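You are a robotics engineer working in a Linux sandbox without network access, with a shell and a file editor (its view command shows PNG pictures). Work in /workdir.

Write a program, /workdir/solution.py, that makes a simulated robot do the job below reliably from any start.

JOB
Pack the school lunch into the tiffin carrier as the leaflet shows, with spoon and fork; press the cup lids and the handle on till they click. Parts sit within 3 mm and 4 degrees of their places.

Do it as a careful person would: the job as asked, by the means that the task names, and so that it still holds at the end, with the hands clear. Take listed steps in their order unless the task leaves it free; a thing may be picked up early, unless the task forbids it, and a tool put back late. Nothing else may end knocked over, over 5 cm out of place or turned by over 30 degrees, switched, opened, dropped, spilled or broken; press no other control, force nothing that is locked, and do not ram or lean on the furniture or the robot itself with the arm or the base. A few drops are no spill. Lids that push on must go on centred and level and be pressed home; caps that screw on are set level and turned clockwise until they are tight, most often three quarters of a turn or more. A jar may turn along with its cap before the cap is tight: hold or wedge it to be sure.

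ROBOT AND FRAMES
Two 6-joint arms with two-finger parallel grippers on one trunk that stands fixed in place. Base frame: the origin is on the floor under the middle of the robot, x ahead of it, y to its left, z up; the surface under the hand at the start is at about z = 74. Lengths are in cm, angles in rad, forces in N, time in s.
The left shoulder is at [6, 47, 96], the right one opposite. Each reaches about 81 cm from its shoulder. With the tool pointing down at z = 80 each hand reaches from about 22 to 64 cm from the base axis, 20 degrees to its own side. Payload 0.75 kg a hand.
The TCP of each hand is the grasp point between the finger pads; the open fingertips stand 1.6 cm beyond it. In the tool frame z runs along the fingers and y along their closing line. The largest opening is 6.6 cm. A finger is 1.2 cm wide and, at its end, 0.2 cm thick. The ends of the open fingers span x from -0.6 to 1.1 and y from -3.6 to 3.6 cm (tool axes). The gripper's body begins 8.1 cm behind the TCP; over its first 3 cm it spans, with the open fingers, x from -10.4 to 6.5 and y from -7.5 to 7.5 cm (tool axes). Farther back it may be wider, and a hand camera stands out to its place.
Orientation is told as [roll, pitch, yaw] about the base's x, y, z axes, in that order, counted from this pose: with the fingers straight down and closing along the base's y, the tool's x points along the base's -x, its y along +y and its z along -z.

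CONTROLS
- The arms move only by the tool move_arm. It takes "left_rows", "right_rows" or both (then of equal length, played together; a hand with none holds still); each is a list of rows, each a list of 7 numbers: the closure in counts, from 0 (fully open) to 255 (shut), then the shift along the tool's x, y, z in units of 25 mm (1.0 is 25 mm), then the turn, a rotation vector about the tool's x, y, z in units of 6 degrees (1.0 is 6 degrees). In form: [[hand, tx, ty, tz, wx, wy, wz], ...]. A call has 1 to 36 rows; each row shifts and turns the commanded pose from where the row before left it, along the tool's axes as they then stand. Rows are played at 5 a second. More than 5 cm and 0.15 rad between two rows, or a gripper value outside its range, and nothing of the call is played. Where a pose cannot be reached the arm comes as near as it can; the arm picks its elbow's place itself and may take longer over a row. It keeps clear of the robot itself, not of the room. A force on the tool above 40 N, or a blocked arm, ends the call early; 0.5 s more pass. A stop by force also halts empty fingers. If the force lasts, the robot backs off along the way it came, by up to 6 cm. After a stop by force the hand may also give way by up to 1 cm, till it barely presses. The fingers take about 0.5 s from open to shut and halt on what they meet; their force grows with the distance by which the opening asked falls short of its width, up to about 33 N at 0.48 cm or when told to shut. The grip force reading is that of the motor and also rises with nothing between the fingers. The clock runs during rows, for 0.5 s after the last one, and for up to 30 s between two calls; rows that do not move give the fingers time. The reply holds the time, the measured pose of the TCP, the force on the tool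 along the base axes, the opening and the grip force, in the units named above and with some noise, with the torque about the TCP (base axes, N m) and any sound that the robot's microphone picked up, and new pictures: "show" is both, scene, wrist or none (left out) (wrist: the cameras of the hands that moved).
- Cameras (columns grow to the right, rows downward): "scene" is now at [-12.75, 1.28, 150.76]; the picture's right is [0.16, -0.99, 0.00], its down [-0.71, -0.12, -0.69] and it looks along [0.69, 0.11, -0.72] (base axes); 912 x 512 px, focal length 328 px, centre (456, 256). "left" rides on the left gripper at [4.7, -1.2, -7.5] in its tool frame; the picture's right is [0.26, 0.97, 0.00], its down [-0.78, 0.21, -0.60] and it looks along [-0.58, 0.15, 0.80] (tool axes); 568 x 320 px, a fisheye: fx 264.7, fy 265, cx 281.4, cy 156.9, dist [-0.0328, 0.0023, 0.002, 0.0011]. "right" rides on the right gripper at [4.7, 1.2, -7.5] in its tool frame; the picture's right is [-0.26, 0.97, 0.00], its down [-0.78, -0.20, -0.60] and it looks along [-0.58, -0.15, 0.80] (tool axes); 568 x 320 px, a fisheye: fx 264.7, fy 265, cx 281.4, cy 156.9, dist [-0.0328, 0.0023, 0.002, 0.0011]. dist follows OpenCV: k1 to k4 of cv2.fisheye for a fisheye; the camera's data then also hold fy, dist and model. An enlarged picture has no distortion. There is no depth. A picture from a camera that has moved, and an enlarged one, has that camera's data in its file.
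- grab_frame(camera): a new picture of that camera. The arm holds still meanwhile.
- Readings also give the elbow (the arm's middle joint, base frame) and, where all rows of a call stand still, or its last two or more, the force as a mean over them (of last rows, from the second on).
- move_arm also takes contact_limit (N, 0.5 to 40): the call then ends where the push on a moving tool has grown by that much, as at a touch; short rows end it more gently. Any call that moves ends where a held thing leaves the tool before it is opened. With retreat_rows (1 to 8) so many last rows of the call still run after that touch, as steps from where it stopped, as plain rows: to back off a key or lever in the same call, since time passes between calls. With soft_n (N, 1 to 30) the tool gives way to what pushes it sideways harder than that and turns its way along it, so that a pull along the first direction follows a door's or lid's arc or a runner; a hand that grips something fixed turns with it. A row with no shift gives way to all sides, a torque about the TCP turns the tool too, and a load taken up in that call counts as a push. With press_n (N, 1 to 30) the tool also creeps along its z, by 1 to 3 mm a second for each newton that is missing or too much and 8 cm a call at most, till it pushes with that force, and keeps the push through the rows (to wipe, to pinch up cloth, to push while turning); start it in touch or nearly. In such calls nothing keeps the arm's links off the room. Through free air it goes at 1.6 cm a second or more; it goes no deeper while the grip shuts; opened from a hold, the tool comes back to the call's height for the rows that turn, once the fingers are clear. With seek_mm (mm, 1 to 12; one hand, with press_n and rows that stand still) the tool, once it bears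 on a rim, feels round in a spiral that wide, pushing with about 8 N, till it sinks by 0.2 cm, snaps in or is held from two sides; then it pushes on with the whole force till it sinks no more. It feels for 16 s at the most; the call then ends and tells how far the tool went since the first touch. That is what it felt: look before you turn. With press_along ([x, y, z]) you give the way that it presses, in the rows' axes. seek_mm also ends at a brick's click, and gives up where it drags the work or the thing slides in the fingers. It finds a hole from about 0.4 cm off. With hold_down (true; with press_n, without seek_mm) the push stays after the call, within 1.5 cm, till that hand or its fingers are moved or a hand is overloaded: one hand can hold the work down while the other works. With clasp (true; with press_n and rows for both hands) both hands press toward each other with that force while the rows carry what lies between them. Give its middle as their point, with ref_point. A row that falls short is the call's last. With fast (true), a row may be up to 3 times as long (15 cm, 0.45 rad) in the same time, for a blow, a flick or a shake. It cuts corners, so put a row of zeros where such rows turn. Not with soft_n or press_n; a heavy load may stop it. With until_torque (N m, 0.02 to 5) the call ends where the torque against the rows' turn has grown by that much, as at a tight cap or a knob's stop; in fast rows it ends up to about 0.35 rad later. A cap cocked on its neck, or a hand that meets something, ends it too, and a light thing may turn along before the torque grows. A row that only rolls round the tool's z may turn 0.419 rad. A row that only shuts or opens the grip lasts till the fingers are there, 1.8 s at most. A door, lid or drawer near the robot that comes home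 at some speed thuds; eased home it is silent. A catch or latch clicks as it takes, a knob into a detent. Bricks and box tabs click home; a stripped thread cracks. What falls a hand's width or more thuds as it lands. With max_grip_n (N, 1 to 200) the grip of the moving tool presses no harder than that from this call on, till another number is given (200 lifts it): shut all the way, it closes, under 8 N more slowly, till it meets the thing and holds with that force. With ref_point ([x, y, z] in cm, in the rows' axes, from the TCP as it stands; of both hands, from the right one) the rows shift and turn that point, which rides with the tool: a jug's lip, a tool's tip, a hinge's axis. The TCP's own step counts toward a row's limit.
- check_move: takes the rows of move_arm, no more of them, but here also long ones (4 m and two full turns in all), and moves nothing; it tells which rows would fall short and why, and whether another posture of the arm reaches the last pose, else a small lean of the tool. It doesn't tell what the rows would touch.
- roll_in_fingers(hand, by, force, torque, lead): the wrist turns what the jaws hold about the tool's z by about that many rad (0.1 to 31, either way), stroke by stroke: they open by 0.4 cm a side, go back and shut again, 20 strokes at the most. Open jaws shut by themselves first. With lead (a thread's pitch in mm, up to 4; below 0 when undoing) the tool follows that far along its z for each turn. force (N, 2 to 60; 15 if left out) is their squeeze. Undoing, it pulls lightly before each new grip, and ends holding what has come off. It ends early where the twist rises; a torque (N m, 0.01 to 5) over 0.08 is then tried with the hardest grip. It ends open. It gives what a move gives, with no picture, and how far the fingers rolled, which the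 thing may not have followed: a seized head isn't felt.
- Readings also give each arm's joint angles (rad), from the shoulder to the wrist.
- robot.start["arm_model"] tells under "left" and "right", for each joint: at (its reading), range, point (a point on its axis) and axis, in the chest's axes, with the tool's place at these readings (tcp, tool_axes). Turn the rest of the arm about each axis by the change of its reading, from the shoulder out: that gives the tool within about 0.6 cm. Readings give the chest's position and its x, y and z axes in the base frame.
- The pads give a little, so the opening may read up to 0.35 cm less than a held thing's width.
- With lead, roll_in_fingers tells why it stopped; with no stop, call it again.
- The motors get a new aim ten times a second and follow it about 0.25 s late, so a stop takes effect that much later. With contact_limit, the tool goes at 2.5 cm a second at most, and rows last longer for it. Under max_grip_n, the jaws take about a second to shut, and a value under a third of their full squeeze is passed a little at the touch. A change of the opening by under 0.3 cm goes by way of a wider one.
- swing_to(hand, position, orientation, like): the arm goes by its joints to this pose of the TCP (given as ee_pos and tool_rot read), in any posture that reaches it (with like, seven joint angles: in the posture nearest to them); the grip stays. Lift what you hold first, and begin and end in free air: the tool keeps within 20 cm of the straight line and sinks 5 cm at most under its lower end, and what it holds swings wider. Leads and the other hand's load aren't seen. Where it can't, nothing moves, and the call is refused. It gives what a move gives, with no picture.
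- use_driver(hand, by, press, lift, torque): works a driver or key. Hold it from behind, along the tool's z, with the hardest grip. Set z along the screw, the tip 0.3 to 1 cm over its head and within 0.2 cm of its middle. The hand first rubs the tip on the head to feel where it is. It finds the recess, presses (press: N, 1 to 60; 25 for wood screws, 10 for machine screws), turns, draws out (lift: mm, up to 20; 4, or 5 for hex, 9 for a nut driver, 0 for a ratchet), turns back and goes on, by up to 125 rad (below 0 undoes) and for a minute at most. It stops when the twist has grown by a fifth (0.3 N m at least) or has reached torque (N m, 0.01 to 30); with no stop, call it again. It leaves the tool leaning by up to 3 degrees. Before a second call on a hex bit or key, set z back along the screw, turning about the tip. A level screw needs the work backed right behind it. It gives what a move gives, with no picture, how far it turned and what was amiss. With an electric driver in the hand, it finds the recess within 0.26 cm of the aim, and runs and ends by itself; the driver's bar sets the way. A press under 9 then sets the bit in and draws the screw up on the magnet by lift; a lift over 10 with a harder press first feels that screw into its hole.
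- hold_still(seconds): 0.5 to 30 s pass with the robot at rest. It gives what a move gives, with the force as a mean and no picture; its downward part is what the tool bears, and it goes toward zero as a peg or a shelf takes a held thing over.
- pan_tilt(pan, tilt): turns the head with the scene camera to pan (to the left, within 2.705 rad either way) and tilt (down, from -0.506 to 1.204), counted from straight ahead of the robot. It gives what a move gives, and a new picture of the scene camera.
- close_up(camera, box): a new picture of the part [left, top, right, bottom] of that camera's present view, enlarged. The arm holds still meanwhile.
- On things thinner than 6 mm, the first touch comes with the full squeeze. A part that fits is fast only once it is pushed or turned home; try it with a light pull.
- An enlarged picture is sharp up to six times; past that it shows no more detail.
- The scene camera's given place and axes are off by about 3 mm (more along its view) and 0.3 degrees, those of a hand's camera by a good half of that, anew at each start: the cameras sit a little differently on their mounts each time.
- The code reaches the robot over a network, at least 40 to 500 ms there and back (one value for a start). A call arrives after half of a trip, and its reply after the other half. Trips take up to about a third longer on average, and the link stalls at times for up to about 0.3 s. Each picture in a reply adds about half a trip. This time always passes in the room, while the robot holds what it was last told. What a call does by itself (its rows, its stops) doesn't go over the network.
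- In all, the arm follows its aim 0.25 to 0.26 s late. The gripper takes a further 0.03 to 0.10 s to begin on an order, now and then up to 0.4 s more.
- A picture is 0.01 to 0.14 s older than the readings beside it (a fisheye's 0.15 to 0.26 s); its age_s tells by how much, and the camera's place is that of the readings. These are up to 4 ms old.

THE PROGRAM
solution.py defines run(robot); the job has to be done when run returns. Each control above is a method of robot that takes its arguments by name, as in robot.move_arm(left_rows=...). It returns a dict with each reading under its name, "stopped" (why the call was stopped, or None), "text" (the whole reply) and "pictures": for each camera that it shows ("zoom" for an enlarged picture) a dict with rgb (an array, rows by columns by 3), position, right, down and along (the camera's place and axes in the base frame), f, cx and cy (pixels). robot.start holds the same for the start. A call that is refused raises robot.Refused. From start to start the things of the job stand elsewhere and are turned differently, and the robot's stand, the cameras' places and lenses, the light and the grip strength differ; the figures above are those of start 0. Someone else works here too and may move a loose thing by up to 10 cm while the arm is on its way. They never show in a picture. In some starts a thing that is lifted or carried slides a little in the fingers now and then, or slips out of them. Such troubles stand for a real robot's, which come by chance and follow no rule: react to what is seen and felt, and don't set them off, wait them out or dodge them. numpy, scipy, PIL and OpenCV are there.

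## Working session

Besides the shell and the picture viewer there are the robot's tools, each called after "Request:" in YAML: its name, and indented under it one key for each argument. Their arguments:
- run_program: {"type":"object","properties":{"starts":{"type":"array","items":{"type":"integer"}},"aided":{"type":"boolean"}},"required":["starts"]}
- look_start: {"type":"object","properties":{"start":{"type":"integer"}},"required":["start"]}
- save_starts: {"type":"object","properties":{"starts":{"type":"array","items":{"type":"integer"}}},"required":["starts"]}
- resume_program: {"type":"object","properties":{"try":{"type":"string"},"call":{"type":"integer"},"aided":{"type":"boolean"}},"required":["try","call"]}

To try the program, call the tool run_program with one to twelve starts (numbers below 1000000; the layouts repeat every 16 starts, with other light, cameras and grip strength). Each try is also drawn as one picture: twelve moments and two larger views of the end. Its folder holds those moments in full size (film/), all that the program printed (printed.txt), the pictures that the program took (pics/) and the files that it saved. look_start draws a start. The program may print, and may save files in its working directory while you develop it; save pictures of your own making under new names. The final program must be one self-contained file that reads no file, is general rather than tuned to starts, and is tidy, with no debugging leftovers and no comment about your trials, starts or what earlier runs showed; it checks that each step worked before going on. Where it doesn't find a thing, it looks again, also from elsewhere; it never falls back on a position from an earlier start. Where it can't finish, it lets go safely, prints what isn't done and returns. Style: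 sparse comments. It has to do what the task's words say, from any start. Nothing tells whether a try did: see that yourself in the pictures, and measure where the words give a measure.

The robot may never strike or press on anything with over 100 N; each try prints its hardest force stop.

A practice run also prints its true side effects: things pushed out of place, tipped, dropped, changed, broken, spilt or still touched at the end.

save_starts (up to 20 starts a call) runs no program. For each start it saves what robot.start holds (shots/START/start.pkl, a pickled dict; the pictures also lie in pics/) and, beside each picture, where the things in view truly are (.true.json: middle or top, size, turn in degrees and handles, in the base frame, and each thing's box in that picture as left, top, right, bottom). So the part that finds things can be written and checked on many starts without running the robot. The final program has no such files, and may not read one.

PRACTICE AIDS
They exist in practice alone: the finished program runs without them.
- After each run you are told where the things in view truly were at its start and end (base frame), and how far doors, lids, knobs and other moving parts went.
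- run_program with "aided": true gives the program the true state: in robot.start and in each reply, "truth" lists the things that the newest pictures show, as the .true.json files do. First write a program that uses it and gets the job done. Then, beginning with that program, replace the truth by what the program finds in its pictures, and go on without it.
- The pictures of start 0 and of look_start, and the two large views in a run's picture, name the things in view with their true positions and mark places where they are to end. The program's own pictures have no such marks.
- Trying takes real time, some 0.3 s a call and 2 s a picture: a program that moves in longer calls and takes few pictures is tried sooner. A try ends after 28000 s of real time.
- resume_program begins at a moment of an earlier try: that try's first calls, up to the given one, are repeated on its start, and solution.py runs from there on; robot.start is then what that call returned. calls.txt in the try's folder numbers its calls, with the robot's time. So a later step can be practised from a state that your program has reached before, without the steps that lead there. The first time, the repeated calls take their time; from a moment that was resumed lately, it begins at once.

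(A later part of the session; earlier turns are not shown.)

```bash
cd /workdir; cat src/f_world.py src/g_plan.py
```

```text
# ---------------------------------------------------------------- the table

MIDDLE = np.array([47.0, 21.0, TABLE + 3])
SLOT = 3.2
CUTLERY = "spoon", "fork"
TINS = "noodle tin", "plain tin", "divided tin"
SEEN = 25


class World:
    """What is known of the table, and the ways to look at it."""

    def __init__(self, link, arms):
        self.link, self.arms = link, arms
        self.head = Camera([0.35, 0.35, 0.6, 0.006, 0.006, 0.006])
        self.things, self.clutter, self.wall = [], np.zeros((0, 3)), np.inf
        self.snags = []
        self.whole = None

    def all(self, *kinds):
        return [thing for thing in self.things if thing.kind in kinds]

    def frame(self):
        return self.all("frame")[0]

    def loads(self):
        for arm in self.arms:
            if arm.load:
                arm.load.pose = arm.pose() @ arm.grip
        return [arm.load for arm in self.arms if arm.load]

    def riders(self, thing):
        """What stands in the frame, or in the cutlery stand."""
        reach = {"frame": POCKET + 0.5, "stand": SLOT + 1}.get(thing.kind, 0)
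        return [other for other in self.things if other is not thing and apart(other.pose, thing.pose) < reach
                and other.pose[2, 3] > TABLE + 0.25 and other not in self.loads()]

    def scene_view(self, picture):
        view = View(picture, self.head, camera_pose(picture))
        view.blockers = [(solid, inv(view.pose) @ pose) for arm in self.arms for solid, pose in arm.body()]
        return view

    def turn_head(self, pan=0.3, tilt=0.8):
        self.whole = self.scene_view(self.link.call("pan_tilt", pan=pan, tilt=tilt)["pictures"]["scene"])
        self.wall = left_edge(self.whole)

    def map_room(self):
        self.whole.update()
        self.wall = left_edge(self.whole) + 0.2
        self.clutter = clutter(self.whole, self.things, self.wall)

    def scene(self, focus=MIDDLE, zoom=2.2):
        half = self.whole.size / 2 / zoom
        middle = np.clip(self.whole.project(focus), half, self.whole.size - half)
        corners = [int(v) for v in np.r_[middle - half, middle + half]]
        return self.scene_view(self.link.call("close_up", camera="scene", box=corners)["pictures"]["zoom"])

    def hand(self, arm, calibrated=True):
        picture = straightened(self.link.call("grab_frame", camera=arm.side)["pictures"][arm.side])
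        q, fingers = arm.read_joints(), [(arm.solid(pieces=3), inv(arm.eye()))]
        if calibrated:
            return View(picture, Camera([0.1] * 3 + [0.003] * 3, arm.gain), arm.camera(q, arm.errors), fingers)
        return View(picture, arm, q, fingers)

    def close_views(self, arm, thing):
        return [self.hand(arm), self.scene(apply(thing.pose, UP * thing.shape.height / 2), 5)]

    def fit(self, arm, views, groups, reach=0.3):
        """Fits things to a hand's picture (the first) and others, and learns from it where that hand is."""
        before = views[0].pose
        adjust(views, groups, self.things, [views[0].owner], reach)
        arm.nudge = views[0].pose @ inv(before) @ arm.nudge
        if arm.load:
            arm.grip = inv(arm.pose()) @ arm.load.pose

    def standing(self, thing, slide=0.3):
        """The thing, with all that it carries, as it may move in a fit."""
        if thing.kind == "frame":
            return Loose([thing], [slide, slide, 0, 0, 0, 0.15 * slide], riders=self.riders(thing))
        if thing.packed:
            return Loose([thing], [slide, slide, 0, 0, 0, 0.2 * slide * bool(thing.shape.turns)])
        for stand, y in itertools.product(self.all("stand"), (SLOT, -SLOT)):
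            slot = stand.pose @ shift(0, y, 0.6)
            if thing.kind in CUTLERY and apart(slot, thing.pose) < 2 and lean_of(thing.pose) < 0.5:
                return slotted(thing, slot)
        return resting(thing, slide)

    def survey(self, views):
        """Looks for the things that are not known yet."""
        for kind in COUNTS:
            if self.lacking(kind):
                self.things += (self.with_cutlery(views, find(views, kind, self.things, self.wall, 4, 0.25)) if kind == "stand"
                                else find(views, kind, self.things, self.wall, self.lacking(kind), 0.38))

    def lacking(self, kind):
        return COUNTS[kind] - len(self.all(kind))

    def with_cutlery(self, views, stands):
        """The likeliest stand with the spoon and the fork in their slots; nothing if no stand holds any."""
        others, best = [thing for thing in self.things if thing.kind not in (*CUTLERY, "stand")], (0.12, [])
        for stand, side in itertools.product(stands, (-1, 1)):
            pair = [Thing(kind, stand.pose @ shift(0, side * y, 0.6)) for kind, y in zip(CUTLERY, (SLOT, -SLOT))]
            groups = [slotted(piece, piece.pose) for piece in pair]
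            adjust(views, groups, [stand, *others], reach=0.5)
            best = max(best, (stand.score * np.mean([group.support for group in groups]), [stand, *pair]), key=first)
        return best[1]

    def sort_cutlery(self, views):
        """Tells which slot of the stand holds the spoon and which the fork."""
        found = self.with_cutlery(views, self.all("stand"))
        if found:
            self.things = [thing for thing in self.things if thing.kind not in CUTLERY] + found[1:]

    def refresh(self, arm, views):
        """Fits all things that stand about anew, and looks for those that are gone; tells whether any has moved."""
        carried = self.loads() + self.riders(self.frame())
        groups = [self.standing(thing) for thing in self.things if thing not in carried]
        self.fit(arm, views, groups)
        gone = []
        for group in groups:
            thing = group.things[0]
            if group.count >= SEEN and still_there(views, group, self.things):
                thing.lost = False
            else:
                group.undo()
                if group.count >= SEEN and thing.kind not in CUTLERY and not thing.lost:
                    thing.lost = True
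                    gone.append((thing, thing.pose))
        return any([self.find_again(thing, views) and apart(thing.pose, was) > 0.5 for thing, was in gone])

    def open_tin(self):
        tins = [tin for tin in self.all(*TINS, "lid") if tin.packed]
        top = max(tins, key=lambda tin: tin.pose[2, 3], default=None)
        return top if top and top.kind != "lid" else None

    def find_again(self, thing, views):
        """Looks for a lost thing on the table and in the open tin."""
        riders, home, tin = self.riders(thing), thing.pose, self.open_tin()
        known = [other for other in self.things if not other.lost and other is not thing and other not in riders]
        if thing.kind == "frame" and riders:
            scan(views, thing, 12, 0.4, np.arange(-0.8, 0.81, 0.05), riders)
            matches = [Thing("frame", thing.pose)]
        else:
            matches = [match for match in find(views, thing.kind, known, self.wall, 3, 0.45)
                       if apart(match.pose, home) < 20 or match.score > 0.7]
            if tin and thing.shape.radius < 3 and apart(home, tin.pose) < 16:
                spots = [spot for spot in itertools.product(np.arange(-3.75, 4, 1.5), repeat=2) if np.hypot(*spot) < 4.5]
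                seeds = [tin.pose @ shift(*spot, tin.shape.floor + rise) for spot in spots for rise in (0, 1.5, 3.0)]
                seeds = [seed for seed in seeds if patch_share(views, thing.kind, seed, known) > 0.2]
                for match in find(views, thing.kind, known, self.wall, 4, 0.45, seeds):
                    match.score -= 0.15 * abs(match.pose[2, 3] - tin.pose[2, 3] - tin.shape.floor)
                    matches += [match] * bool(match.score > 0.35 and apart(match.pose, tin.pose) < 6.2 - thing.shape.radius)
        if not matches:
            return False
        found = max(matches, key=lambda match: match.score).pose
        back = yaw_of(home) - yaw_of(found)
        found = found @ turn(2, back - thing.shape.askew(back))
        thing.pose, thing.lost = found, False
        for rider in riders:
            rider.pose = found @ inv(home) @ rider.pose
        return True


# ---------------------------------------------------------------- planning

NO = -np.inf
CRUISE = 6.5
AROUND = tuple(range(0, 360, 10))
LEVERS = np.array([55, 55, 42, 14, 21, 12])
RANDOM = np.random.default_rng(0)


class Grip(NamedTuple):
    """How a kind of thing is pinched: where, how deep, from which sides, and with what force and play of the fingers."""
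    z: float
    depth: float
    widths: tuple
    leans: tuple
    force: float = 200
    loose: float = 0.8
    angles: tuple = AROUND
    out: float = 0.0
    cost: float = 0.0


RIM = [Grip(4.6, 1.0, (0.3, 0.3), (0, 15, 30, 45), out=out) for out in (5.78, -5.78)]
CUP = [Grip(2.65, 0.55, (4.4, 4.4), (0, 8, 13, 17, 21, 25, 40), 12, 0.35)]
STEEP = 0, 15, 30, 45, 55, 65, 75
GRIPS = {"noodle tin": RIM, "plain tin": RIM, "divided tin": RIM, "stew cup": CUP, "sauce cup": CUP,
         "egg": [Grip(1.75, 0.45, (5.1, 4.1), (0, 6, 10, 14, 18, 25, 35, 41, 45, 50), 7, 0.4, (0, 90, 180, 270)),
                 Grip(1.6, 0.45, (5.1, 4.1), (0, 15, 25, 30, 35, 40, 45, 55), 7, 0.4, cost=0.9)],
         "cup lid": [Grip(0.95, 0.4, (5.0, 5.0), (0, 8, 14, 20, 30, 40), 12, 0.4)],
         "closed cup": [Grip(3.4, 0.4, (5.0, 5.0), (0, 8, 14, 20, 30), 12, 0.4)],
         "fritter": [Grip(2.0, 0.2, (3.3, 3.3), (0, 8, 15, 22), 6, 0.35),
                     Grip(2.25, 0.2, (3.15, 3.15), (0, 8, 15, 22), 6, 0.35, cost=1.0),
                     Grip(1.45, 0.25, (3.45, 3.45), (15, 30, 40, 50), 7, 0.35, cost=0.6)],
         "frame": [Grip(16.5, 1.0, (0.3, 1.8), (0, 15, 30, 45, 60), angles=(90, 270), out=out) for out in (POST, -POST)],
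         "lid": [Grip(2.2, 0.45, (2.6, 2.6), (0, 15, 30, 40, 50))],
         "handle": [Grip(4.0, 0.8, (1.6, 1.6), (0, 15, 30, 40), angles=(0, 180))],
         "spoon": [Grip(10.9, 0.7, (0.5, 2.8), STEEP, angles=(0, 180), cost=0.5),
                   Grip(11.6, 0.8, (0.5, 2.8), STEEP, loose=0.6, angles=(90, 270))],
         "fork": [Grip(10.9, 0.7, (0.25, 2.2), STEEP, angles=(0, 180), cost=0.5),
                  Grip(11.9, 0.7, (0.25, 2.2), STEEP, loose=0.6, angles=(90, 270))]}


class Hold:
    """One way to pinch a thing: the tool's pose in the thing's frame, and the gap of the fingers on it and before it."""
    back = 3.2

    def __init__(self, grip, lean, angle, play):
        lean, angle = np.radians([lean, angle])
        self.grip = grip
        self.tool = turn(2, angle) @ shift(0, grip.out, grip.z) @ turn(1, lean) @ DOWN @ shift(-0.3, 0, grip.depth - TIP)
        self.width = np.hypot(grip.widths[0] * np.sin(angle), grip.widths[1] * np.cos(angle))
        self.wide = min(FULL_GAP, self.width + play)

    def as_found(self, grip):
        """The hold itself, or a copy that is put right if the thing sits otherwise in the fingers."""
        change = untwist(grip @ self.tool)
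        if np.linalg.norm(change[:3]) < 0.3 and np.linalg.norm(change[3:]) < 0.05:
            return self
        hold = copy.copy(self)
        hold.tool = inv(grip)
        return hold

    def approach(self, pose):
        """The tool's poses on the way to a thing: aloft, just before it, and on it."""
        near = pose @ self.tool @ shift(z=-self.back)
        return [shift(z=max(0, TABLE + CRUISE + TIP - near[2, 3])) @ near, near, pose @ self.tool]


class Space:
    """What an arm has to keep clear of."""

    def __init__(self, world, arm, ignore=(), more=(), give=0.0):
        self.arm, self.give, self.wall, self.snags = arm, give, world.wall, world.snags
        world.loads()
        dots = [thing.dots() for thing in world.things if thing is not arm.load and thing not in ignore]
        for other in world.arms:
            if other is not arm:
                dots += [apply(pose, LIMB_DOTS if solid in (UPPER_ARM, FOREARM) else solid.corners) for solid, pose in other.body()]
        self.dots = np.vstack([world.clutter, *dots, *more]).astype(np.float32)
        self.tall = self.dots[self.dots[:, 2] > TABLE + 8]

    def room(self, q, gap):
        """How far the arm keeps from everything, less an allowance that grows behind the fingertips."""
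        arm, solid = self.arm, self.arm.solid(gap)
        _, wrist, T = (arm.base(arm.errors) @ frame for frame in arm.chain(q + arm.errors[:6]))
        corners = apply(T, solid.corners)
        rooms = [3.0, (np.minimum(corners[:, 2] - TABLE, self.wall - corners[:, 1]) - 0.02 * (TIP - solid.corners[:, 2])).min(),
                 np.maximum(corners[:, 0] - 19, corners[:, 2] - 100).min()]
        local = apply(inv(T), self.dots)
        local = local[(np.abs(local - [-2.4, 0, -10]) < [12, 11, 14.6]).all(1)]
        if len(local):
            rooms.append((solid.distance(local) - 0.02 * np.maximum(TIP - local[:, 2], 0)).min())
        if len(self.tall) and wrist[2, 3] < 114:
            rooms.append(FOREARM.distance(apply(inv(wrist), self.tall)).min())
        return min(rooms) + self.give

    def room_for(self, shape, pose):
        """How far a thing at this pose keeps from everything."""
        local = apply(inv(pose), self.dots)
        local = local[(np.abs(local - UP * shape.height / 2) < [shape.radius + 3, shape.radius + 3, shape.height / 2 + 3]).all(1)]
        return min(shape.hull.distance(local).min(initial=3.0), self.wall - apply(pose, shape.corners)[:, 1].max())

    def ease(self, stops):
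        """A mark for a string of tool poses and gaps: 0 at best, NO if one is out of reach or touches."""
        joints = [self.arm.joints(T, 0.3 - self.give * bool(self.arm.load)) for T, _ in stops]
        if any(q is None for q in joints) or np.abs(np.diff(joints, axis=0)).max() > 1.0:
            return NO
        room = 1.0
        for q, (_, gap) in zip(joints, stops):
            room = min(room, self.room(q, gap))
            if room < 0.03:
                return NO
        strain = max(0.6 * max(0, 0.6 + self.arm.crook - q[2]) + max(0, 0.55 - q[4]) + 0.05 * abs(q[3]) + 0.02 * abs(q[5])
                     for q in joints)
        snags = sum(np.linalg.norm(untwist(inv(snag) @ stops[0][0]) / np.repeat([2.5, 0.45], 3)) < 1 for snag in self.snags)
        return 0.136 - 0.15 / (room + 0.1) - strain - 0.5 * snags

    def upright(self, q):
        """Joint angles with the same wrist, at which a load that may spill stands upright."""
        arm = self.arm
        if not arm.load or arm.load.kind in ("spoon", "fork", "handle", "fritter"):
            return q
        wrist = arm.pose(q) @ shift(z=-arm.hand)
        up = (wrist @ arm.grip)[:3, 2]
        excess = max(0, np.arccos(np.clip(up[2], -1, 1)) - max(0.12, lean_of(arm.load.pose)))
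        wrist[:3, :3] = cv2.Rodrigues(unit(np.cross(up, UP)) * excess)[0] @ wrist[:3, :3]
        return arm.joints(wrist @ shift(z=arm.hand), 0.2)

    def route(self, goal, gap, margin):
        """A free path of joint angles to the goal, and the room at each of its points; None if none is found."""
        arm, start = self.arm, self.arm.read_joints()

        def measure(q):
            T = arm.pose(q)
            room, low = self.room(q, gap), apply(T, (0, 0, TIP))[2]
            if arm.load:
                room, low = min(room, self.room_for(arm.load.shape, T @ arm.grip)), apply(T @ arm.grip, arm.load.shape.corners)[:, 2].min()
            return T[:3, 3], room, low

        ends = [measure(start), measure(goal)]

        def walk(a, b):
            """As much of the direct way as is free."""
            way = []
            for share in np.linspace(0, 1, int(np.abs((b - a) * LEVERS).max() / 1.3) + 2)[1:]:
                q = b if share == 1 else self.upright(a + (b - a) * share)
                if q is None or np.abs(q - (way[-1][0] if way else a)).max() > 0.3:
                    return way, False
                place, room, low = measure(q)
                near = [(far, *end[1:]) for end in ends for far in [np.linalg.norm(place - end[0])] if far < 12]
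                if (room < min([margin] + [tight - 0.25 * abs(tight) - 0.03 + 0.05 * margin * far for far, tight, _ in near])
                        or low < min([TABLE + CRUISE] + [end[2] for end in near]) - 0.6):
                    return way, False
                way.append((q, room))
            return way, True

        trees = [[[start]], [[goal]]]
        corners = [start, goal] if walk(start, goal)[1] else None
        for tries in range(400):
            if corners:
                break
            scatter = min(1, 0.3 + tries / 60) * np.array([0.25, 0.35, 0.35, 0.5, 0.35, 0.6])
            aim = self.upright(start + (goal - start) * RANDOM.random() + scatter * (RANDOM.normal(size=6) - [0, 0.6, 0, 0, 0, 0]))
            branches = []
            for tree in trees if tries % 2 else trees[::-1]:
                if aim is None or arm.joints(arm.pose(aim)) is None:
                    break
                branch = min(tree, key=lambda branch: np.linalg.norm((branch[-1] - aim) * LEVERS))
                way, whole = walk(branch[-1], aim)
                if not way:
                    break
                aim = way[-1][0] if whole else way[len(way) * 2 // 3][0]
                tree.append(branch + [aim])
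                branches.append(tree[-1])
            else:
                if whole:
                    out, back = branches if tries % 2 else branches[::-1]
                    corners = out + back[-2::-1]
        if not corners:
            return None
        path, at = [], 0
        while at < len(corners) - 1:
            for to in range(len(corners) - 1, at, -1):
                way, whole = walk(corners[at], corners[to])
                if whole:
                    break
            path += way + [(corners[to], 1.0)] * (not whole)
            at = to
        return [q for q, _ in path], np.array([room for _, room in path])


class Entry(NamedTuple):
    """How a part gets to its place: from how high and from which sides, how deep it is guided, how far it may fall,
    and by what share it follows the part beneath where that is off the frame's axis."""
    rise: float
    sides: tuple = ()
    guide: float = 0.0
    drops: tuple = (0,)
    follows: float = 0.55
    clicks: bool = False


class Place:
    """Where a kind of thing is to stand: on the table, or in the frame and on the part in the place `base`."""

    def __init__(self, kind, offset, frame=None, base=None, entry=Entry(CRUISE)):
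        self.kind, self.offset, self.frame, self.base, self.entry = kind, offset, frame, base, entry
        self.yaws = np.linspace(0, 2 * np.pi, SHAPES[kind].turns or len(AROUND), endpoint=False)
        self.thing = None
        self.filled = self.checked = self.near = False
        self.tries = 0

    @property
    def pose(self):
        if not self.frame:
            return self.offset
        base, drift = self.base, np.eye(4)
        if base and base.filled:
            off = inv(self.frame.pose @ base.offset) @ base.thing.pose
            drift = flat(*self.entry.follows * np.array([*off[:2, 3], 0, base.thing.shape.askew(yaw_of(off))]))
        return self.frame.pose @ drift @ self.offset

    def close_by(self, thing):
        """The place as a thing enters it that is nearly there already; None for a thing that is farther off."""
        aside, height, lean, askew = self.error(thing)
        if aside > 0.8 or abs(height) > self.entry.guide + 0.6 or max(lean, abs(askew)) > 0.3:
            return None
        place = copy.copy(self)
        place.yaws, place.near = [yaw_of(inv(self.pose) @ thing.pose) - askew], True
        place.entry = self.entry._replace(rise=self.entry.guide + 0.7, sides=())
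        return place

    def error(self, thing):
        """How far the thing's middle is aside and above its place, and how far it leans and is turned."""
        T, shape = inv(self.pose) @ thing.pose, thing.shape
        middle = apply(T, UP * shape.height / 2) - UP * shape.height / 2
        return np.hypot(*middle[:2]), middle[2], lean_of(T), shape.askew(yaw_of(T))

    def holds(self, thing):
        """Whether the thing sits well enough; the more tries it has taken, the less is asked beyond what the job does."""
        aside, height, lean, askew = self.error(thing)
        if self.entry.guide:
            return height + lean * min(thing.shape.radius, 5.8) < 0.35 + 0.1 * self.entry.guide and abs(askew) < 0.045 + 0.1 * (self.entry.guide > 1)
        return aside < 0.18 + 0.02 * self.tries + 0.06 * self.checked and max(lean, abs(askew)) < 0.055 + 0.01 * self.checked

    def way(self, yaw, side, drop):
        """The thing's poses on the way in."""
        over = self.pose @ shift(z=self.entry.rise)
        poses = [over @ shift(*side)] * bool(side) + [over, self.pose @ shift(z=drop)]
        return [pose @ turn(2, yaw) for pose in poses]

    def sides(self, space):
        """The offsets from which the thing can come in, each high enough to pass over what stands there."""
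        def free(side):
            poses = (self.pose @ shift(*np.multiply(side, share) + UP * self.entry.rise) for share in (1, 0.8, 0.6, 0.4))
            return all(space.room_for(SHAPES[self.kind], pose) > room for pose, room in zip(poses, (0.7, 0.5, 0.2, 0.1)))
        raised = [[(*side, z) for z in (0.4, 3, 8)] for side in self.entry.sides]
        return [next(filter(free, heights), heights[1]) for heights in raised] or [()]

    def best(self, space, hold):
        """The best mark, and the yaw, side and drop that give it."""
        best, loose = (NO, None), hold.width + hold.grip.loose
        for drop, yaw, side in itertools.product(self.entry.drops, self.yaws, self.sides(space)):
            if -drop > best[0]:
                way = yaw, side, drop
                tools = [pose @ hold.tool for pose in self.way(*way)]
                stops = [(tools[-1], loose), (tools[-1] @ shift(z=-hold.back), loose),
                         ((tools[-1] + tools[-2]) / 2, hold.width), *((T, hold.width) for T in tools[-2::-1])]
                best = max(best, (space.ease(stops) - drop, way), key=first)
        return best


def choose_hold(space, thing, place=None, pose=None, lift=CRUISE, marks=None):
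    """The best mark, and the hold that gives it, for taking a thing from `pose` to a place."""
    pose, marks = thing.pose if pose is None else pose, {} if marks is None else marks
    options = [(0.007 * lean + grip.cost + 0.5 * (play < 1), sign * lean, play, grip) for grip in GRIPS[thing.kind]
               for lean in grip.leans for sign in ((1, -1) if lean else (1,)) for play in (1.8, 0.55)]
    best = NO, None
    for cost, lean, play, grip in sorted(options):
        if -cost <= best[0]:
            break
        picks = []
        for angle in grip.angles:
            hold = Hold(grip, lean, angle, play)
            stops = [(T, hold.wide) for T in hold.approach(pose)[::-1]] + [(shift(z=lift) @ pose @ hold.tool, hold.width)]
            picks.append((space.ease(stops), angle, hold))
        for mark, angle, hold in sorted(picks, key=first, reverse=True):
            if mark - cost <= best[0]:
                break
            key = place and (grip, lean, angle % (360 // len(place.yaws)))
            if key not in marks:
                marks[key] = place.best(space, hold)[0] if place else 0
            best = max(best, (mark - cost + marks[key], hold), key=first)
    return best
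```

```bash
cd /workdir; sed -n 1,330p src/h_job.py
```

```text
# ---------------------------------------------------------------- handling

PARKED = {"left": (30, 46, 112), "right": (30, -35, 105)}
# Poses from which a hand's camera sees the table: place, yaw, and lean about the base's y and x.
LOOKOUTS = {"left": [(27, 45, 100, -0.5, -0.6, -0.1), (54, 32, 99, 1.8, 0.6, -0.4), (54, 29, 102, 1.7, -0.6, -0.3),
                     (47, 19, 100, 1.2, 0.6, 0.3), (44, 26, 99, -1.6, -0.4, -0.4), (45, 43, 100, -2.0, 0.6, -0.5),
                     (44, 15, 100, -2.0, 0.5, 0.4), (27, 9, 100, -0.3, -0.5, 0.4)],
            "right": [(32, -9, 99, 0.1, -0.5, 0.2), (48, -14, 103, -0.3, 0.6, 0.5), (36, -14, 100, 1.4, 0.0, 0.5),
                      (30, 2, 102, 2.3, -0.6, 0.1), (31, -13, 100, 1.8, 0.6, -0.4), (28, -20, 100, 2.5, -0.4, -0.3)]}
# Offsets at which a part that lands on a rim feels for its opening.
FEELERS = (0, 0), (0, 0), (0.15, 0), (-0.15, 0), (0, 0.18), (0, -0.18), (0.17, 0.17), (-0.17, -0.17), (0.17, -0.17), (-0.17, 0.17)
GRIP_SPREAD = np.array([0.15, 0.1, 0.15, 0.012, 0.02, 0.012])
PUSHES = 8, 14, 20, 26, 32
# The farthest from the left shoulder that the frame can be packed.
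HANDY = 58.5


class Hands:
    """Taking things and putting them down."""

    def __init__(self, robot):
        self.link = Link(robot)
        self.arms = self.left, self.right = Arm(self.link, "left"), Arm(self.link, "right")
        self.world = World(self.link, self.arms)

    def travel(self, arm, T, gap=None):
        """Takes the hand through free air to a pose; empty fingers go to the gap where they have room for that."""
        goal, space = arm.joints(T), Space(self.world, arm)
        if goal is None:
            raise Trouble(f"the {arm.side} arm can't reach where it should go")
        if gap is not None and min(space.room(goal, width) for width in np.linspace(arm.gap, gap, 4)[:3]) < 0:
            self.park(arm)
            arm.open(gap)
            gap = None
        route = next(filter(None, (space.route(goal, arm.gap, margin) for margin in (1.4, 0.6, 0.2))), None)
        if not route:
            raise Trouble(f"there is no free way for the {arm.side} arm")
        arm.way_out = []
        arm.follow(route[0], np.clip(1.5 * route[1], 0.8, 3.5))
        arm.nudge = np.eye(4)
        if gap is not None:
            arm.open(gap)

    def park(self, arm):
        T = flat(*PARKED[arm.side]) @ DOWN
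        if np.linalg.norm(arm.pose()[:3, 3] - T[:3, 3]) > 6:
            self.travel(arm, T)

    def lookouts(self, arm):
        """Takes the hand to each of its lookouts that is free."""
        if arm is self.left and self.world.open_tin() and self.overlook(arm, self.world.open_tin()):
            yield
        for x, y, z, yaw, pitch, roll in LOOKOUTS[arm.side]:
            T = flat(x, y, z, yaw) @ turn(1, pitch) @ turn(0, roll) @ DOWN
            if arm.joints(T) is not None and Space(self.world, arm).room(arm.joints(T), arm.gap) > 2:
                self.travel(arm, T)
                yield

    def pointing(self, arm, thing, back, gap, leans):
        """The handiest pose in which the fingers point down at a thing from this far back; None if there is none."""
        space, top = Space(self.world, arm, [thing]), level(thing.pose) @ shift(z=thing.shape.height)
        tools = [top @ turn(2, np.radians(yaw)) @ turn(1, lean) @ DOWN @ shift(-0.27, 0, -TIP - back) for yaw in AROUND for lean in leans]
        marks = [space.ease([(T, gap), (T @ shift(z=-2), gap)]) - 4 * T[2, 2] + 0.1 * T[:3, 0] @ arm.pose()[:3, 0] for T in tools]
        return tools[np.argmax(marks)] if max(marks) > NO else None

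    def overlook(self, arm, thing):
        """Takes the open hand to where its camera has a clear view of a thing, if it can."""
        T = self.pointing(arm, thing, 5.5, FULL_GAP, (0, 0.25, -0.25, 0.5, -0.5))
        if T is not None:
            self.travel(arm, T, FULL_GAP)
        return T is not None

    def take(self, arm, thing, hold, lift=CRUISE):
        world = self.world
        world.snags.append(thing.pose @ hold.tool)
        self.travel(arm, hold.approach(thing.pose)[0], hold.wide)
        if world.refresh(arm, [world.hand(arm), world.scene()]) or thing.lost:
            raise Trouble("something has been moved")
        aloft, near, _ = hold.approach(thing.pose)
        arm.way_out, arm.hold = [aloft], hold
        if np.linalg.norm(untwist(inv(arm.pose()) @ near)[:3]) > 0.5:
            arm.move(near)
        views, group = world.close_views(arm, thing), world.standing(thing)
        world.fit(arm, views, [group], 0.2)
        if group.count >= SEEN and not still_there(views, group, world.things):
            group.undo()
            thing.lost = True
            raise Trouble(f"the {thing.kind} is not where it was")
        _, near, on = hold.approach(thing.pose)
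        arm.way_out.append(near)
        arm.settle(near, close=0.15, height=0.4, lean=0.03, yaw=0.03)
        arm.move(on, 1.0, False)
        if arm.miss(on)[2] < -0.6:
            raise Trouble(f"the fingers met something at the {thing.kind}")
        arm.settle(on, close=0.12, height=0.12, lean=0.025, yaw=0.025, tries=3)
        arm.shut(hold.grip.force)
        if abs(arm.gap - hold.width) > 0.55:
            raise Trouble(f"the {thing.kind} is not between the fingers")
        arm.load, arm.grip, thing.packed = thing, inv(arm.pose()) @ thing.pose, False
        arm.grip[1, 3] = inv(hold.tool)[1, 3]
        arm.way_out = [shift(z=lift) @ on]
        arm.move(arm.way_out[0])
        self.sight(arm)
        world.snags.pop()

    def sight(self, arm, about=(), reach=0.5):
        """Measures how the load sits in the fingers, and where the things about it are."""
        world, load = self.world, arm.load
        world.loads()
        views = world.close_views(arm, load)
        doubtful = []
        for doubt, reach in ((1, reach), (4, 0.7), (8, 1.4)):
            held = Loose([load], GRIP_SPREAD * (doubt if load in doubtful else 1), arm.pose())
            groups = [world.standing(thing, 0.12 * (doubt if thing in doubtful else 1)) for thing in about]
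            if load.kind in CUTLERY:
                held = Loose([load], np.r_[[held.spread[0]] * 3, [held.spread[4]] * 2, 0.002], load.pose @ shift(z=arm.hold.grip.z))
            world.fit(arm, views, [held, *groups], reach)
            doubtful = [group.things[0] for group in (held, *groups)
                        if group.support < 0.5 and group.count >= SEEN or np.abs(group.errors / group.spread).max() > 2.5]
            if not doubtful:
                return
        for group in groups:
            if group.support < 0.35 and group.count >= SEEN:
                group.undo()
                group.things[0].lost = True
                raise Trouble(f"the {group.things[0].kind} is not where it was")
        if held.support < 0.25:
            raise Slipped(f"the {load.kind} is not in the fingers")

    def bring(self, arm, pose, point=(0, 0, 0), **limits):
        """Takes the load straight to a pose, with care for where its `point` is."""
        T = arm.carrying(pose)
        if np.abs(arm.miss(T)[:3]).max() > 0.3:
            arm.move(T, 1.0)
        arm.settle(T, apply(arm.grip, point), **limits)

    def way_in(self, arm, place):
        arm.hold = arm.hold.as_found(arm.grip)
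        return next(filter(None, (place.best(Space(self.world, arm, give=give), arm.hold)[1] for give in (0, 0.15))), None)

    def keep_clear(self, arm, pose):
        """Makes sure that the hand still has room with its load at this pose, if that has slid."""
        planned, arm.hold = arm.hold, arm.hold.as_found(arm.grip)
        if arm.hold is not planned and Space(self.world, arm, give=0.2).room(arm.joints(arm.carrying(pose)), arm.gap) < 0:
            raise Trouble(f"the {arm.load.kind} has slid in the fingers")

    def footing(self, place):
        """The things by which a place is found."""
        things = place.frame, place.frame and self.world.open_tin(), place.base and place.base.thing
        return [thing for thing in dict.fromkeys(things) if thing and thing is not place.thing]

    def put(self, arm, place, way):
        world, thing, entry = self.world, arm.load, place.entry
        about = self.footing(place)
        if not place.near:
            self.travel(arm, arm.carrying(place.way(*way)[0]))
            if not about and world.refresh(arm, [world.hand(arm), world.scene()]):
                raise Trouble("something has been moved")
            self.sight(arm, about)
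            self.keep_clear(arm, place.way(*way)[-1])
            for pose in place.way(*way)[:-1]:
                self.bring(arm, pose, close=0.12, height=0.25)
        arm.way_out = [arm.carrying(place.way(*way)[-2])]
        for aside in FEELERS:
            if self.lower(arm, place, way, about, aside):
                break
        else:
            raise Trouble(f"the {thing.kind} does not go into its place")
        if entry.clicks:
            arm.shut(200)
            self.push(arm, thing, arm.grip[:3, 3])
        world.loads()
        thing.packed, arm.load = bool(about), None
        thing.pose = level(place.way(*way)[-1]) @ shift(z=-way[2])
        arm.way_out = [arm.pose(arm.goal) @ shift(z=-arm.hold.back)]
        arm.open(arm.gap + arm.hold.grip.loose + 0.2)
        arm.move(arm.way_out.pop(), 1.0)

    def lower(self, arm, place, way, about, aside):
        """Lowers the load into its place; lifts it again and tells so if it lands on a rim."""
        entry = place.entry

        def pose(z):
            return shift(*place.pose[:3, :3] @ (*aside, z)) @ place.way(*way[:2], 0)[-1]

        def descend(z, speed):
            T = arm.carrying(pose(z))
            arm.move(T, speed, False)
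            return z - arm.miss(T, arm.grip[:3, 3])[2]

        hover = max(entry.guide + 0.35, way[2] + 0.7)
        if about:
            self.bring(arm, pose(hover), close=0.15, height=0.25)
            self.sight(arm, about, 0.25)
            self.keep_clear(arm, pose(way[2]))
        if entry.guide:
            self.bring(arm, pose(hover), close=0.07, yaw=0.012 if entry.guide > 1 else 0.025)
        if entry.guide > 1:
            reached = descend(entry.guide - 0.9, 0.4)
            self.sight(arm, about, 0.4)
            _, height, lean, _ = place.error(arm.load)
            if max(reached, height) > entry.guide - 0.45 or lean > 0.06:
                arm.move(shift(z=1.4) @ arm.pose(arm.goal))
                return False
        if about and not entry.guide:
            self.bring(arm, pose(way[2] + 0.05), close=0.08, height=0.12, yaw=0.025, tries=3)
        elif descend(way[2] - 0.25 * (not way[2]), 0.5) > max(0.35, entry.guide - 0.35) and entry.guide:
            arm.move(arm.carrying(pose(hover)))
            return False
        return True

    def push(self, arm, thing, point):
        """Pushes down, harder and harder, till the thing clicks home."""
        for arm.push, arm.push_point in itertools.product(PUSHES, [point]):
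            if self.link.clicked:
                break
            arm.send([arm.command(arm.goal)])
        arm.push = 0
        arm.send([arm.command(arm.goal)])
        thing.clicked = self.link.clicked

    def press(self, arm, thing):
        """Presses a thing home with the fingertips."""
        T = self.pointing(arm, thing, 0, 0, (0, -0.2, 0.2))
        if T is None:
            raise Trouble(f"the {thing.kind} can't be reached to press it")
        self.travel(arm, shift(z=3) @ T, 0)
        arm.way_out = [shift(z=3) @ T]
        arm.move(shift(z=0.5) @ T)
        arm.settle(shift(z=0.5) @ T, (0.27, 0, TIP))
        self.link.clicked = False
        arm.move(shift(z=-0.3) @ T, 0.4, False)
        self.push(arm, thing, (0.27, 0, TIP))
        arm.move(arm.way_out.pop())

    def free_spots(self, thing):
        """Free spots on the table, the handiest first."""
        others = [other for other in self.world.things if other is not thing]
        dots = np.vstack([self.world.clutter] + [other.dots() for other in others])
        spots = np.stack(np.meshgrid(np.arange(30, 62.0), np.arange(-8, 58.0)), -1).reshape(-1, 2)
        room = np.min([cKDTree(dots[:, :2]).query(spots)[0], spots[:, 0] - 26, self.world.wall - spots[:, 1]], axis=0)
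        room -= min(thing.shape.radius, 7.4)
        for other in others:
            room[other.shape.hull.distance(apply(inv(other.pose), np.c_[spots, np.full(len(spots), TABLE + 0.4)])) < 0] = 0
        reach = np.linalg.norm(spots - self.left.shoulder[:2], axis=1)
        room[reach > (HANDY - 2 if thing.kind == "frame" else 70)] = 0
        marks = np.minimum(room, 4) - 0.25 * np.maximum(reach - 48, 0) - 0.05 * np.linalg.norm(spots - thing.pose[:2, 3], axis=1)
        if thing.kind != "frame":
            marks -= 0.5 * np.maximum(16 - np.linalg.norm(spots - self.world.frame().pose[:2, 3], axis=1), 0)
        chosen = []
        for i in np.argsort(-marks):
            if room[i] > 1 and all(np.linalg.norm(spots[i] - spot) > 4 for spot in chosen):
                chosen.append(spots[i])
        return chosen[:14]

    def set_down(self, arm):
        for spot in self.free_spots(arm.load):
            for yaw in np.arange(0, np.pi, np.pi / 4):
                place = Place(arm.load.kind, flat(*spot, yaw=yaw))
                way = self.way_in(arm, place)
                if way:
                    return self.put(arm, place, way)
        raise GiveUp(f"there is no room to set the {arm.load.kind} down")

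    def takers(self, thing, stack=(), give=0.0, least=NO):
        """The spaces of the arms that can get at a thing."""
        spaces = (Space(self.world, arm, [thing], stack, give) for arm in self.arms)
        return [space for space in spaces if choose_hold(space, thing)[0] > least]

    def relay(self, thing, place=None, direct=NO, stack=()):
        """Sets a thing down where the left hand can take it to its place past the stack, and tells whether it did so:
        not if there is no way with a better mark than the direct one. A thing with no place isn't turned."""
        best, marks, later = (direct,), {}, Space(self.world, self.left, [thing], stack)
        takers = self.takers(thing) or self.takers(thing, give=0.3)
        yaws = np.arange(0, 2 * np.pi / thing.shape.turns, np.pi / 4) if thing.shape.turns else [0]
        for tried, spot in enumerate(self.free_spots(thing) if takers else []):
            for yaw in yaws if place else [yaw_of(thing.pose)]:
                stop = Place(thing.kind, flat(*spot, yaw=yaw))
                stop.yaws = stop.yaws if place else [0]
                onward = choose_hold(later, thing, place, stop.pose, marks=marks)[0] if place else -0.2 * tried
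                for space in takers if onward > best[0] else []:
                    mark, hold = choose_hold(space, thing, stop)
                    best = max(best, (mark + onward, space.arm, hold, stop), key=first)
            if tried >= 2 and best[0] > NO:
                break
        if best[0] == direct:
            return False
        _, arm, hold, stop = best
        if arm is self.right:
            self.park(self.left)
        self.take(arm, thing, hold)
        way = self.way_in(arm, stop)
        if not way:
            raise Trouble(f"the {thing.kind} sits badly in the fingers")
        self.put(arm, stop, way)
        self.park(self.right)
        return True

    def back_off(self, arm, slipped):
        """Gets the hand out of a tight spot, and gives up a load that is gone."""
        arm.push = 0
        if arm.load and (slipped or arm.gap < arm.hold.width - 0.7):
            self.world.loads()
            arm.load.lost, arm.load = True, None
        if arm.way_out and not arm.load and arm.hold:
            arm.open(max(arm.gap, arm.hold.width + arm.hold.grip.loose))
        while arm.way_out:
            arm.move(arm.way_out.pop(), 1.0, False)
        arm.anchor()


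# ---------------------------------------------------------------- the job

STACKED, CAPPED = Entry(1.2, ((0, 5), (0, -5)), 0.6), Entry(3.2, (), 0.9, follows=1, clicks=True)
DROPPED = Entry(5.5, drops=(0, 0.2, 0.4, 0.7, 1.0, 1.4, 1.8))
SLOTTED = {out: Entry(5.8, ((1.8 * out, 0), (0.7 * out, 3), (0.7 * out, -3)), 5.0, (0, 0.6, 1.2, 2.0)) for out in (-1, 1)}
# What goes on what and where in the frame, in the leaflet's order; the frame's x runs through its posts.
LEAFLET = [("noodle tin", None, (0, 0, 0.4), STACKED),
           *(("egg", "noodle tin", (0, y, 3.2), Entry(3.3, drops=(0, 0.3))) for y in (2.5, -2.5)),
           ("plain tin", "noodle tin", (0, 0, 5.4), STACKED),
           *((cup, "plain tin", (x, 0, 6.2), Entry(5.5)) for cup, x in (("sauce cup", 2.73), ("stew cup", -2.73))),
           *(("cup lid", cup, (x, 0, 6.2 + CAP_SEAT), CAPPED) for cup, x in (("sauce cup", 2.73), ("stew cup", -2.73))),
           ("divided tin", "plain tin", (0, 0, 10.4), STACKED),
           *(("fritter", "divided tin", (x, y, 11.2), DROPPED) for y in (2.18, -2.18) for x in (2.18, -2.18)),
           ("lid", "divided tin", (0, 0, 15.4), STACKED),
           ("handle", None, (0, 0, 18.2), Entry(2.8, (), 1.5, clicks=True)),
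           *((piece, None, (out * POCKET, 0, 8.5), SLOTTED[out]) for piece, out in (("spoon", -1), ("fork", 1)))]
TRIES = 10
```

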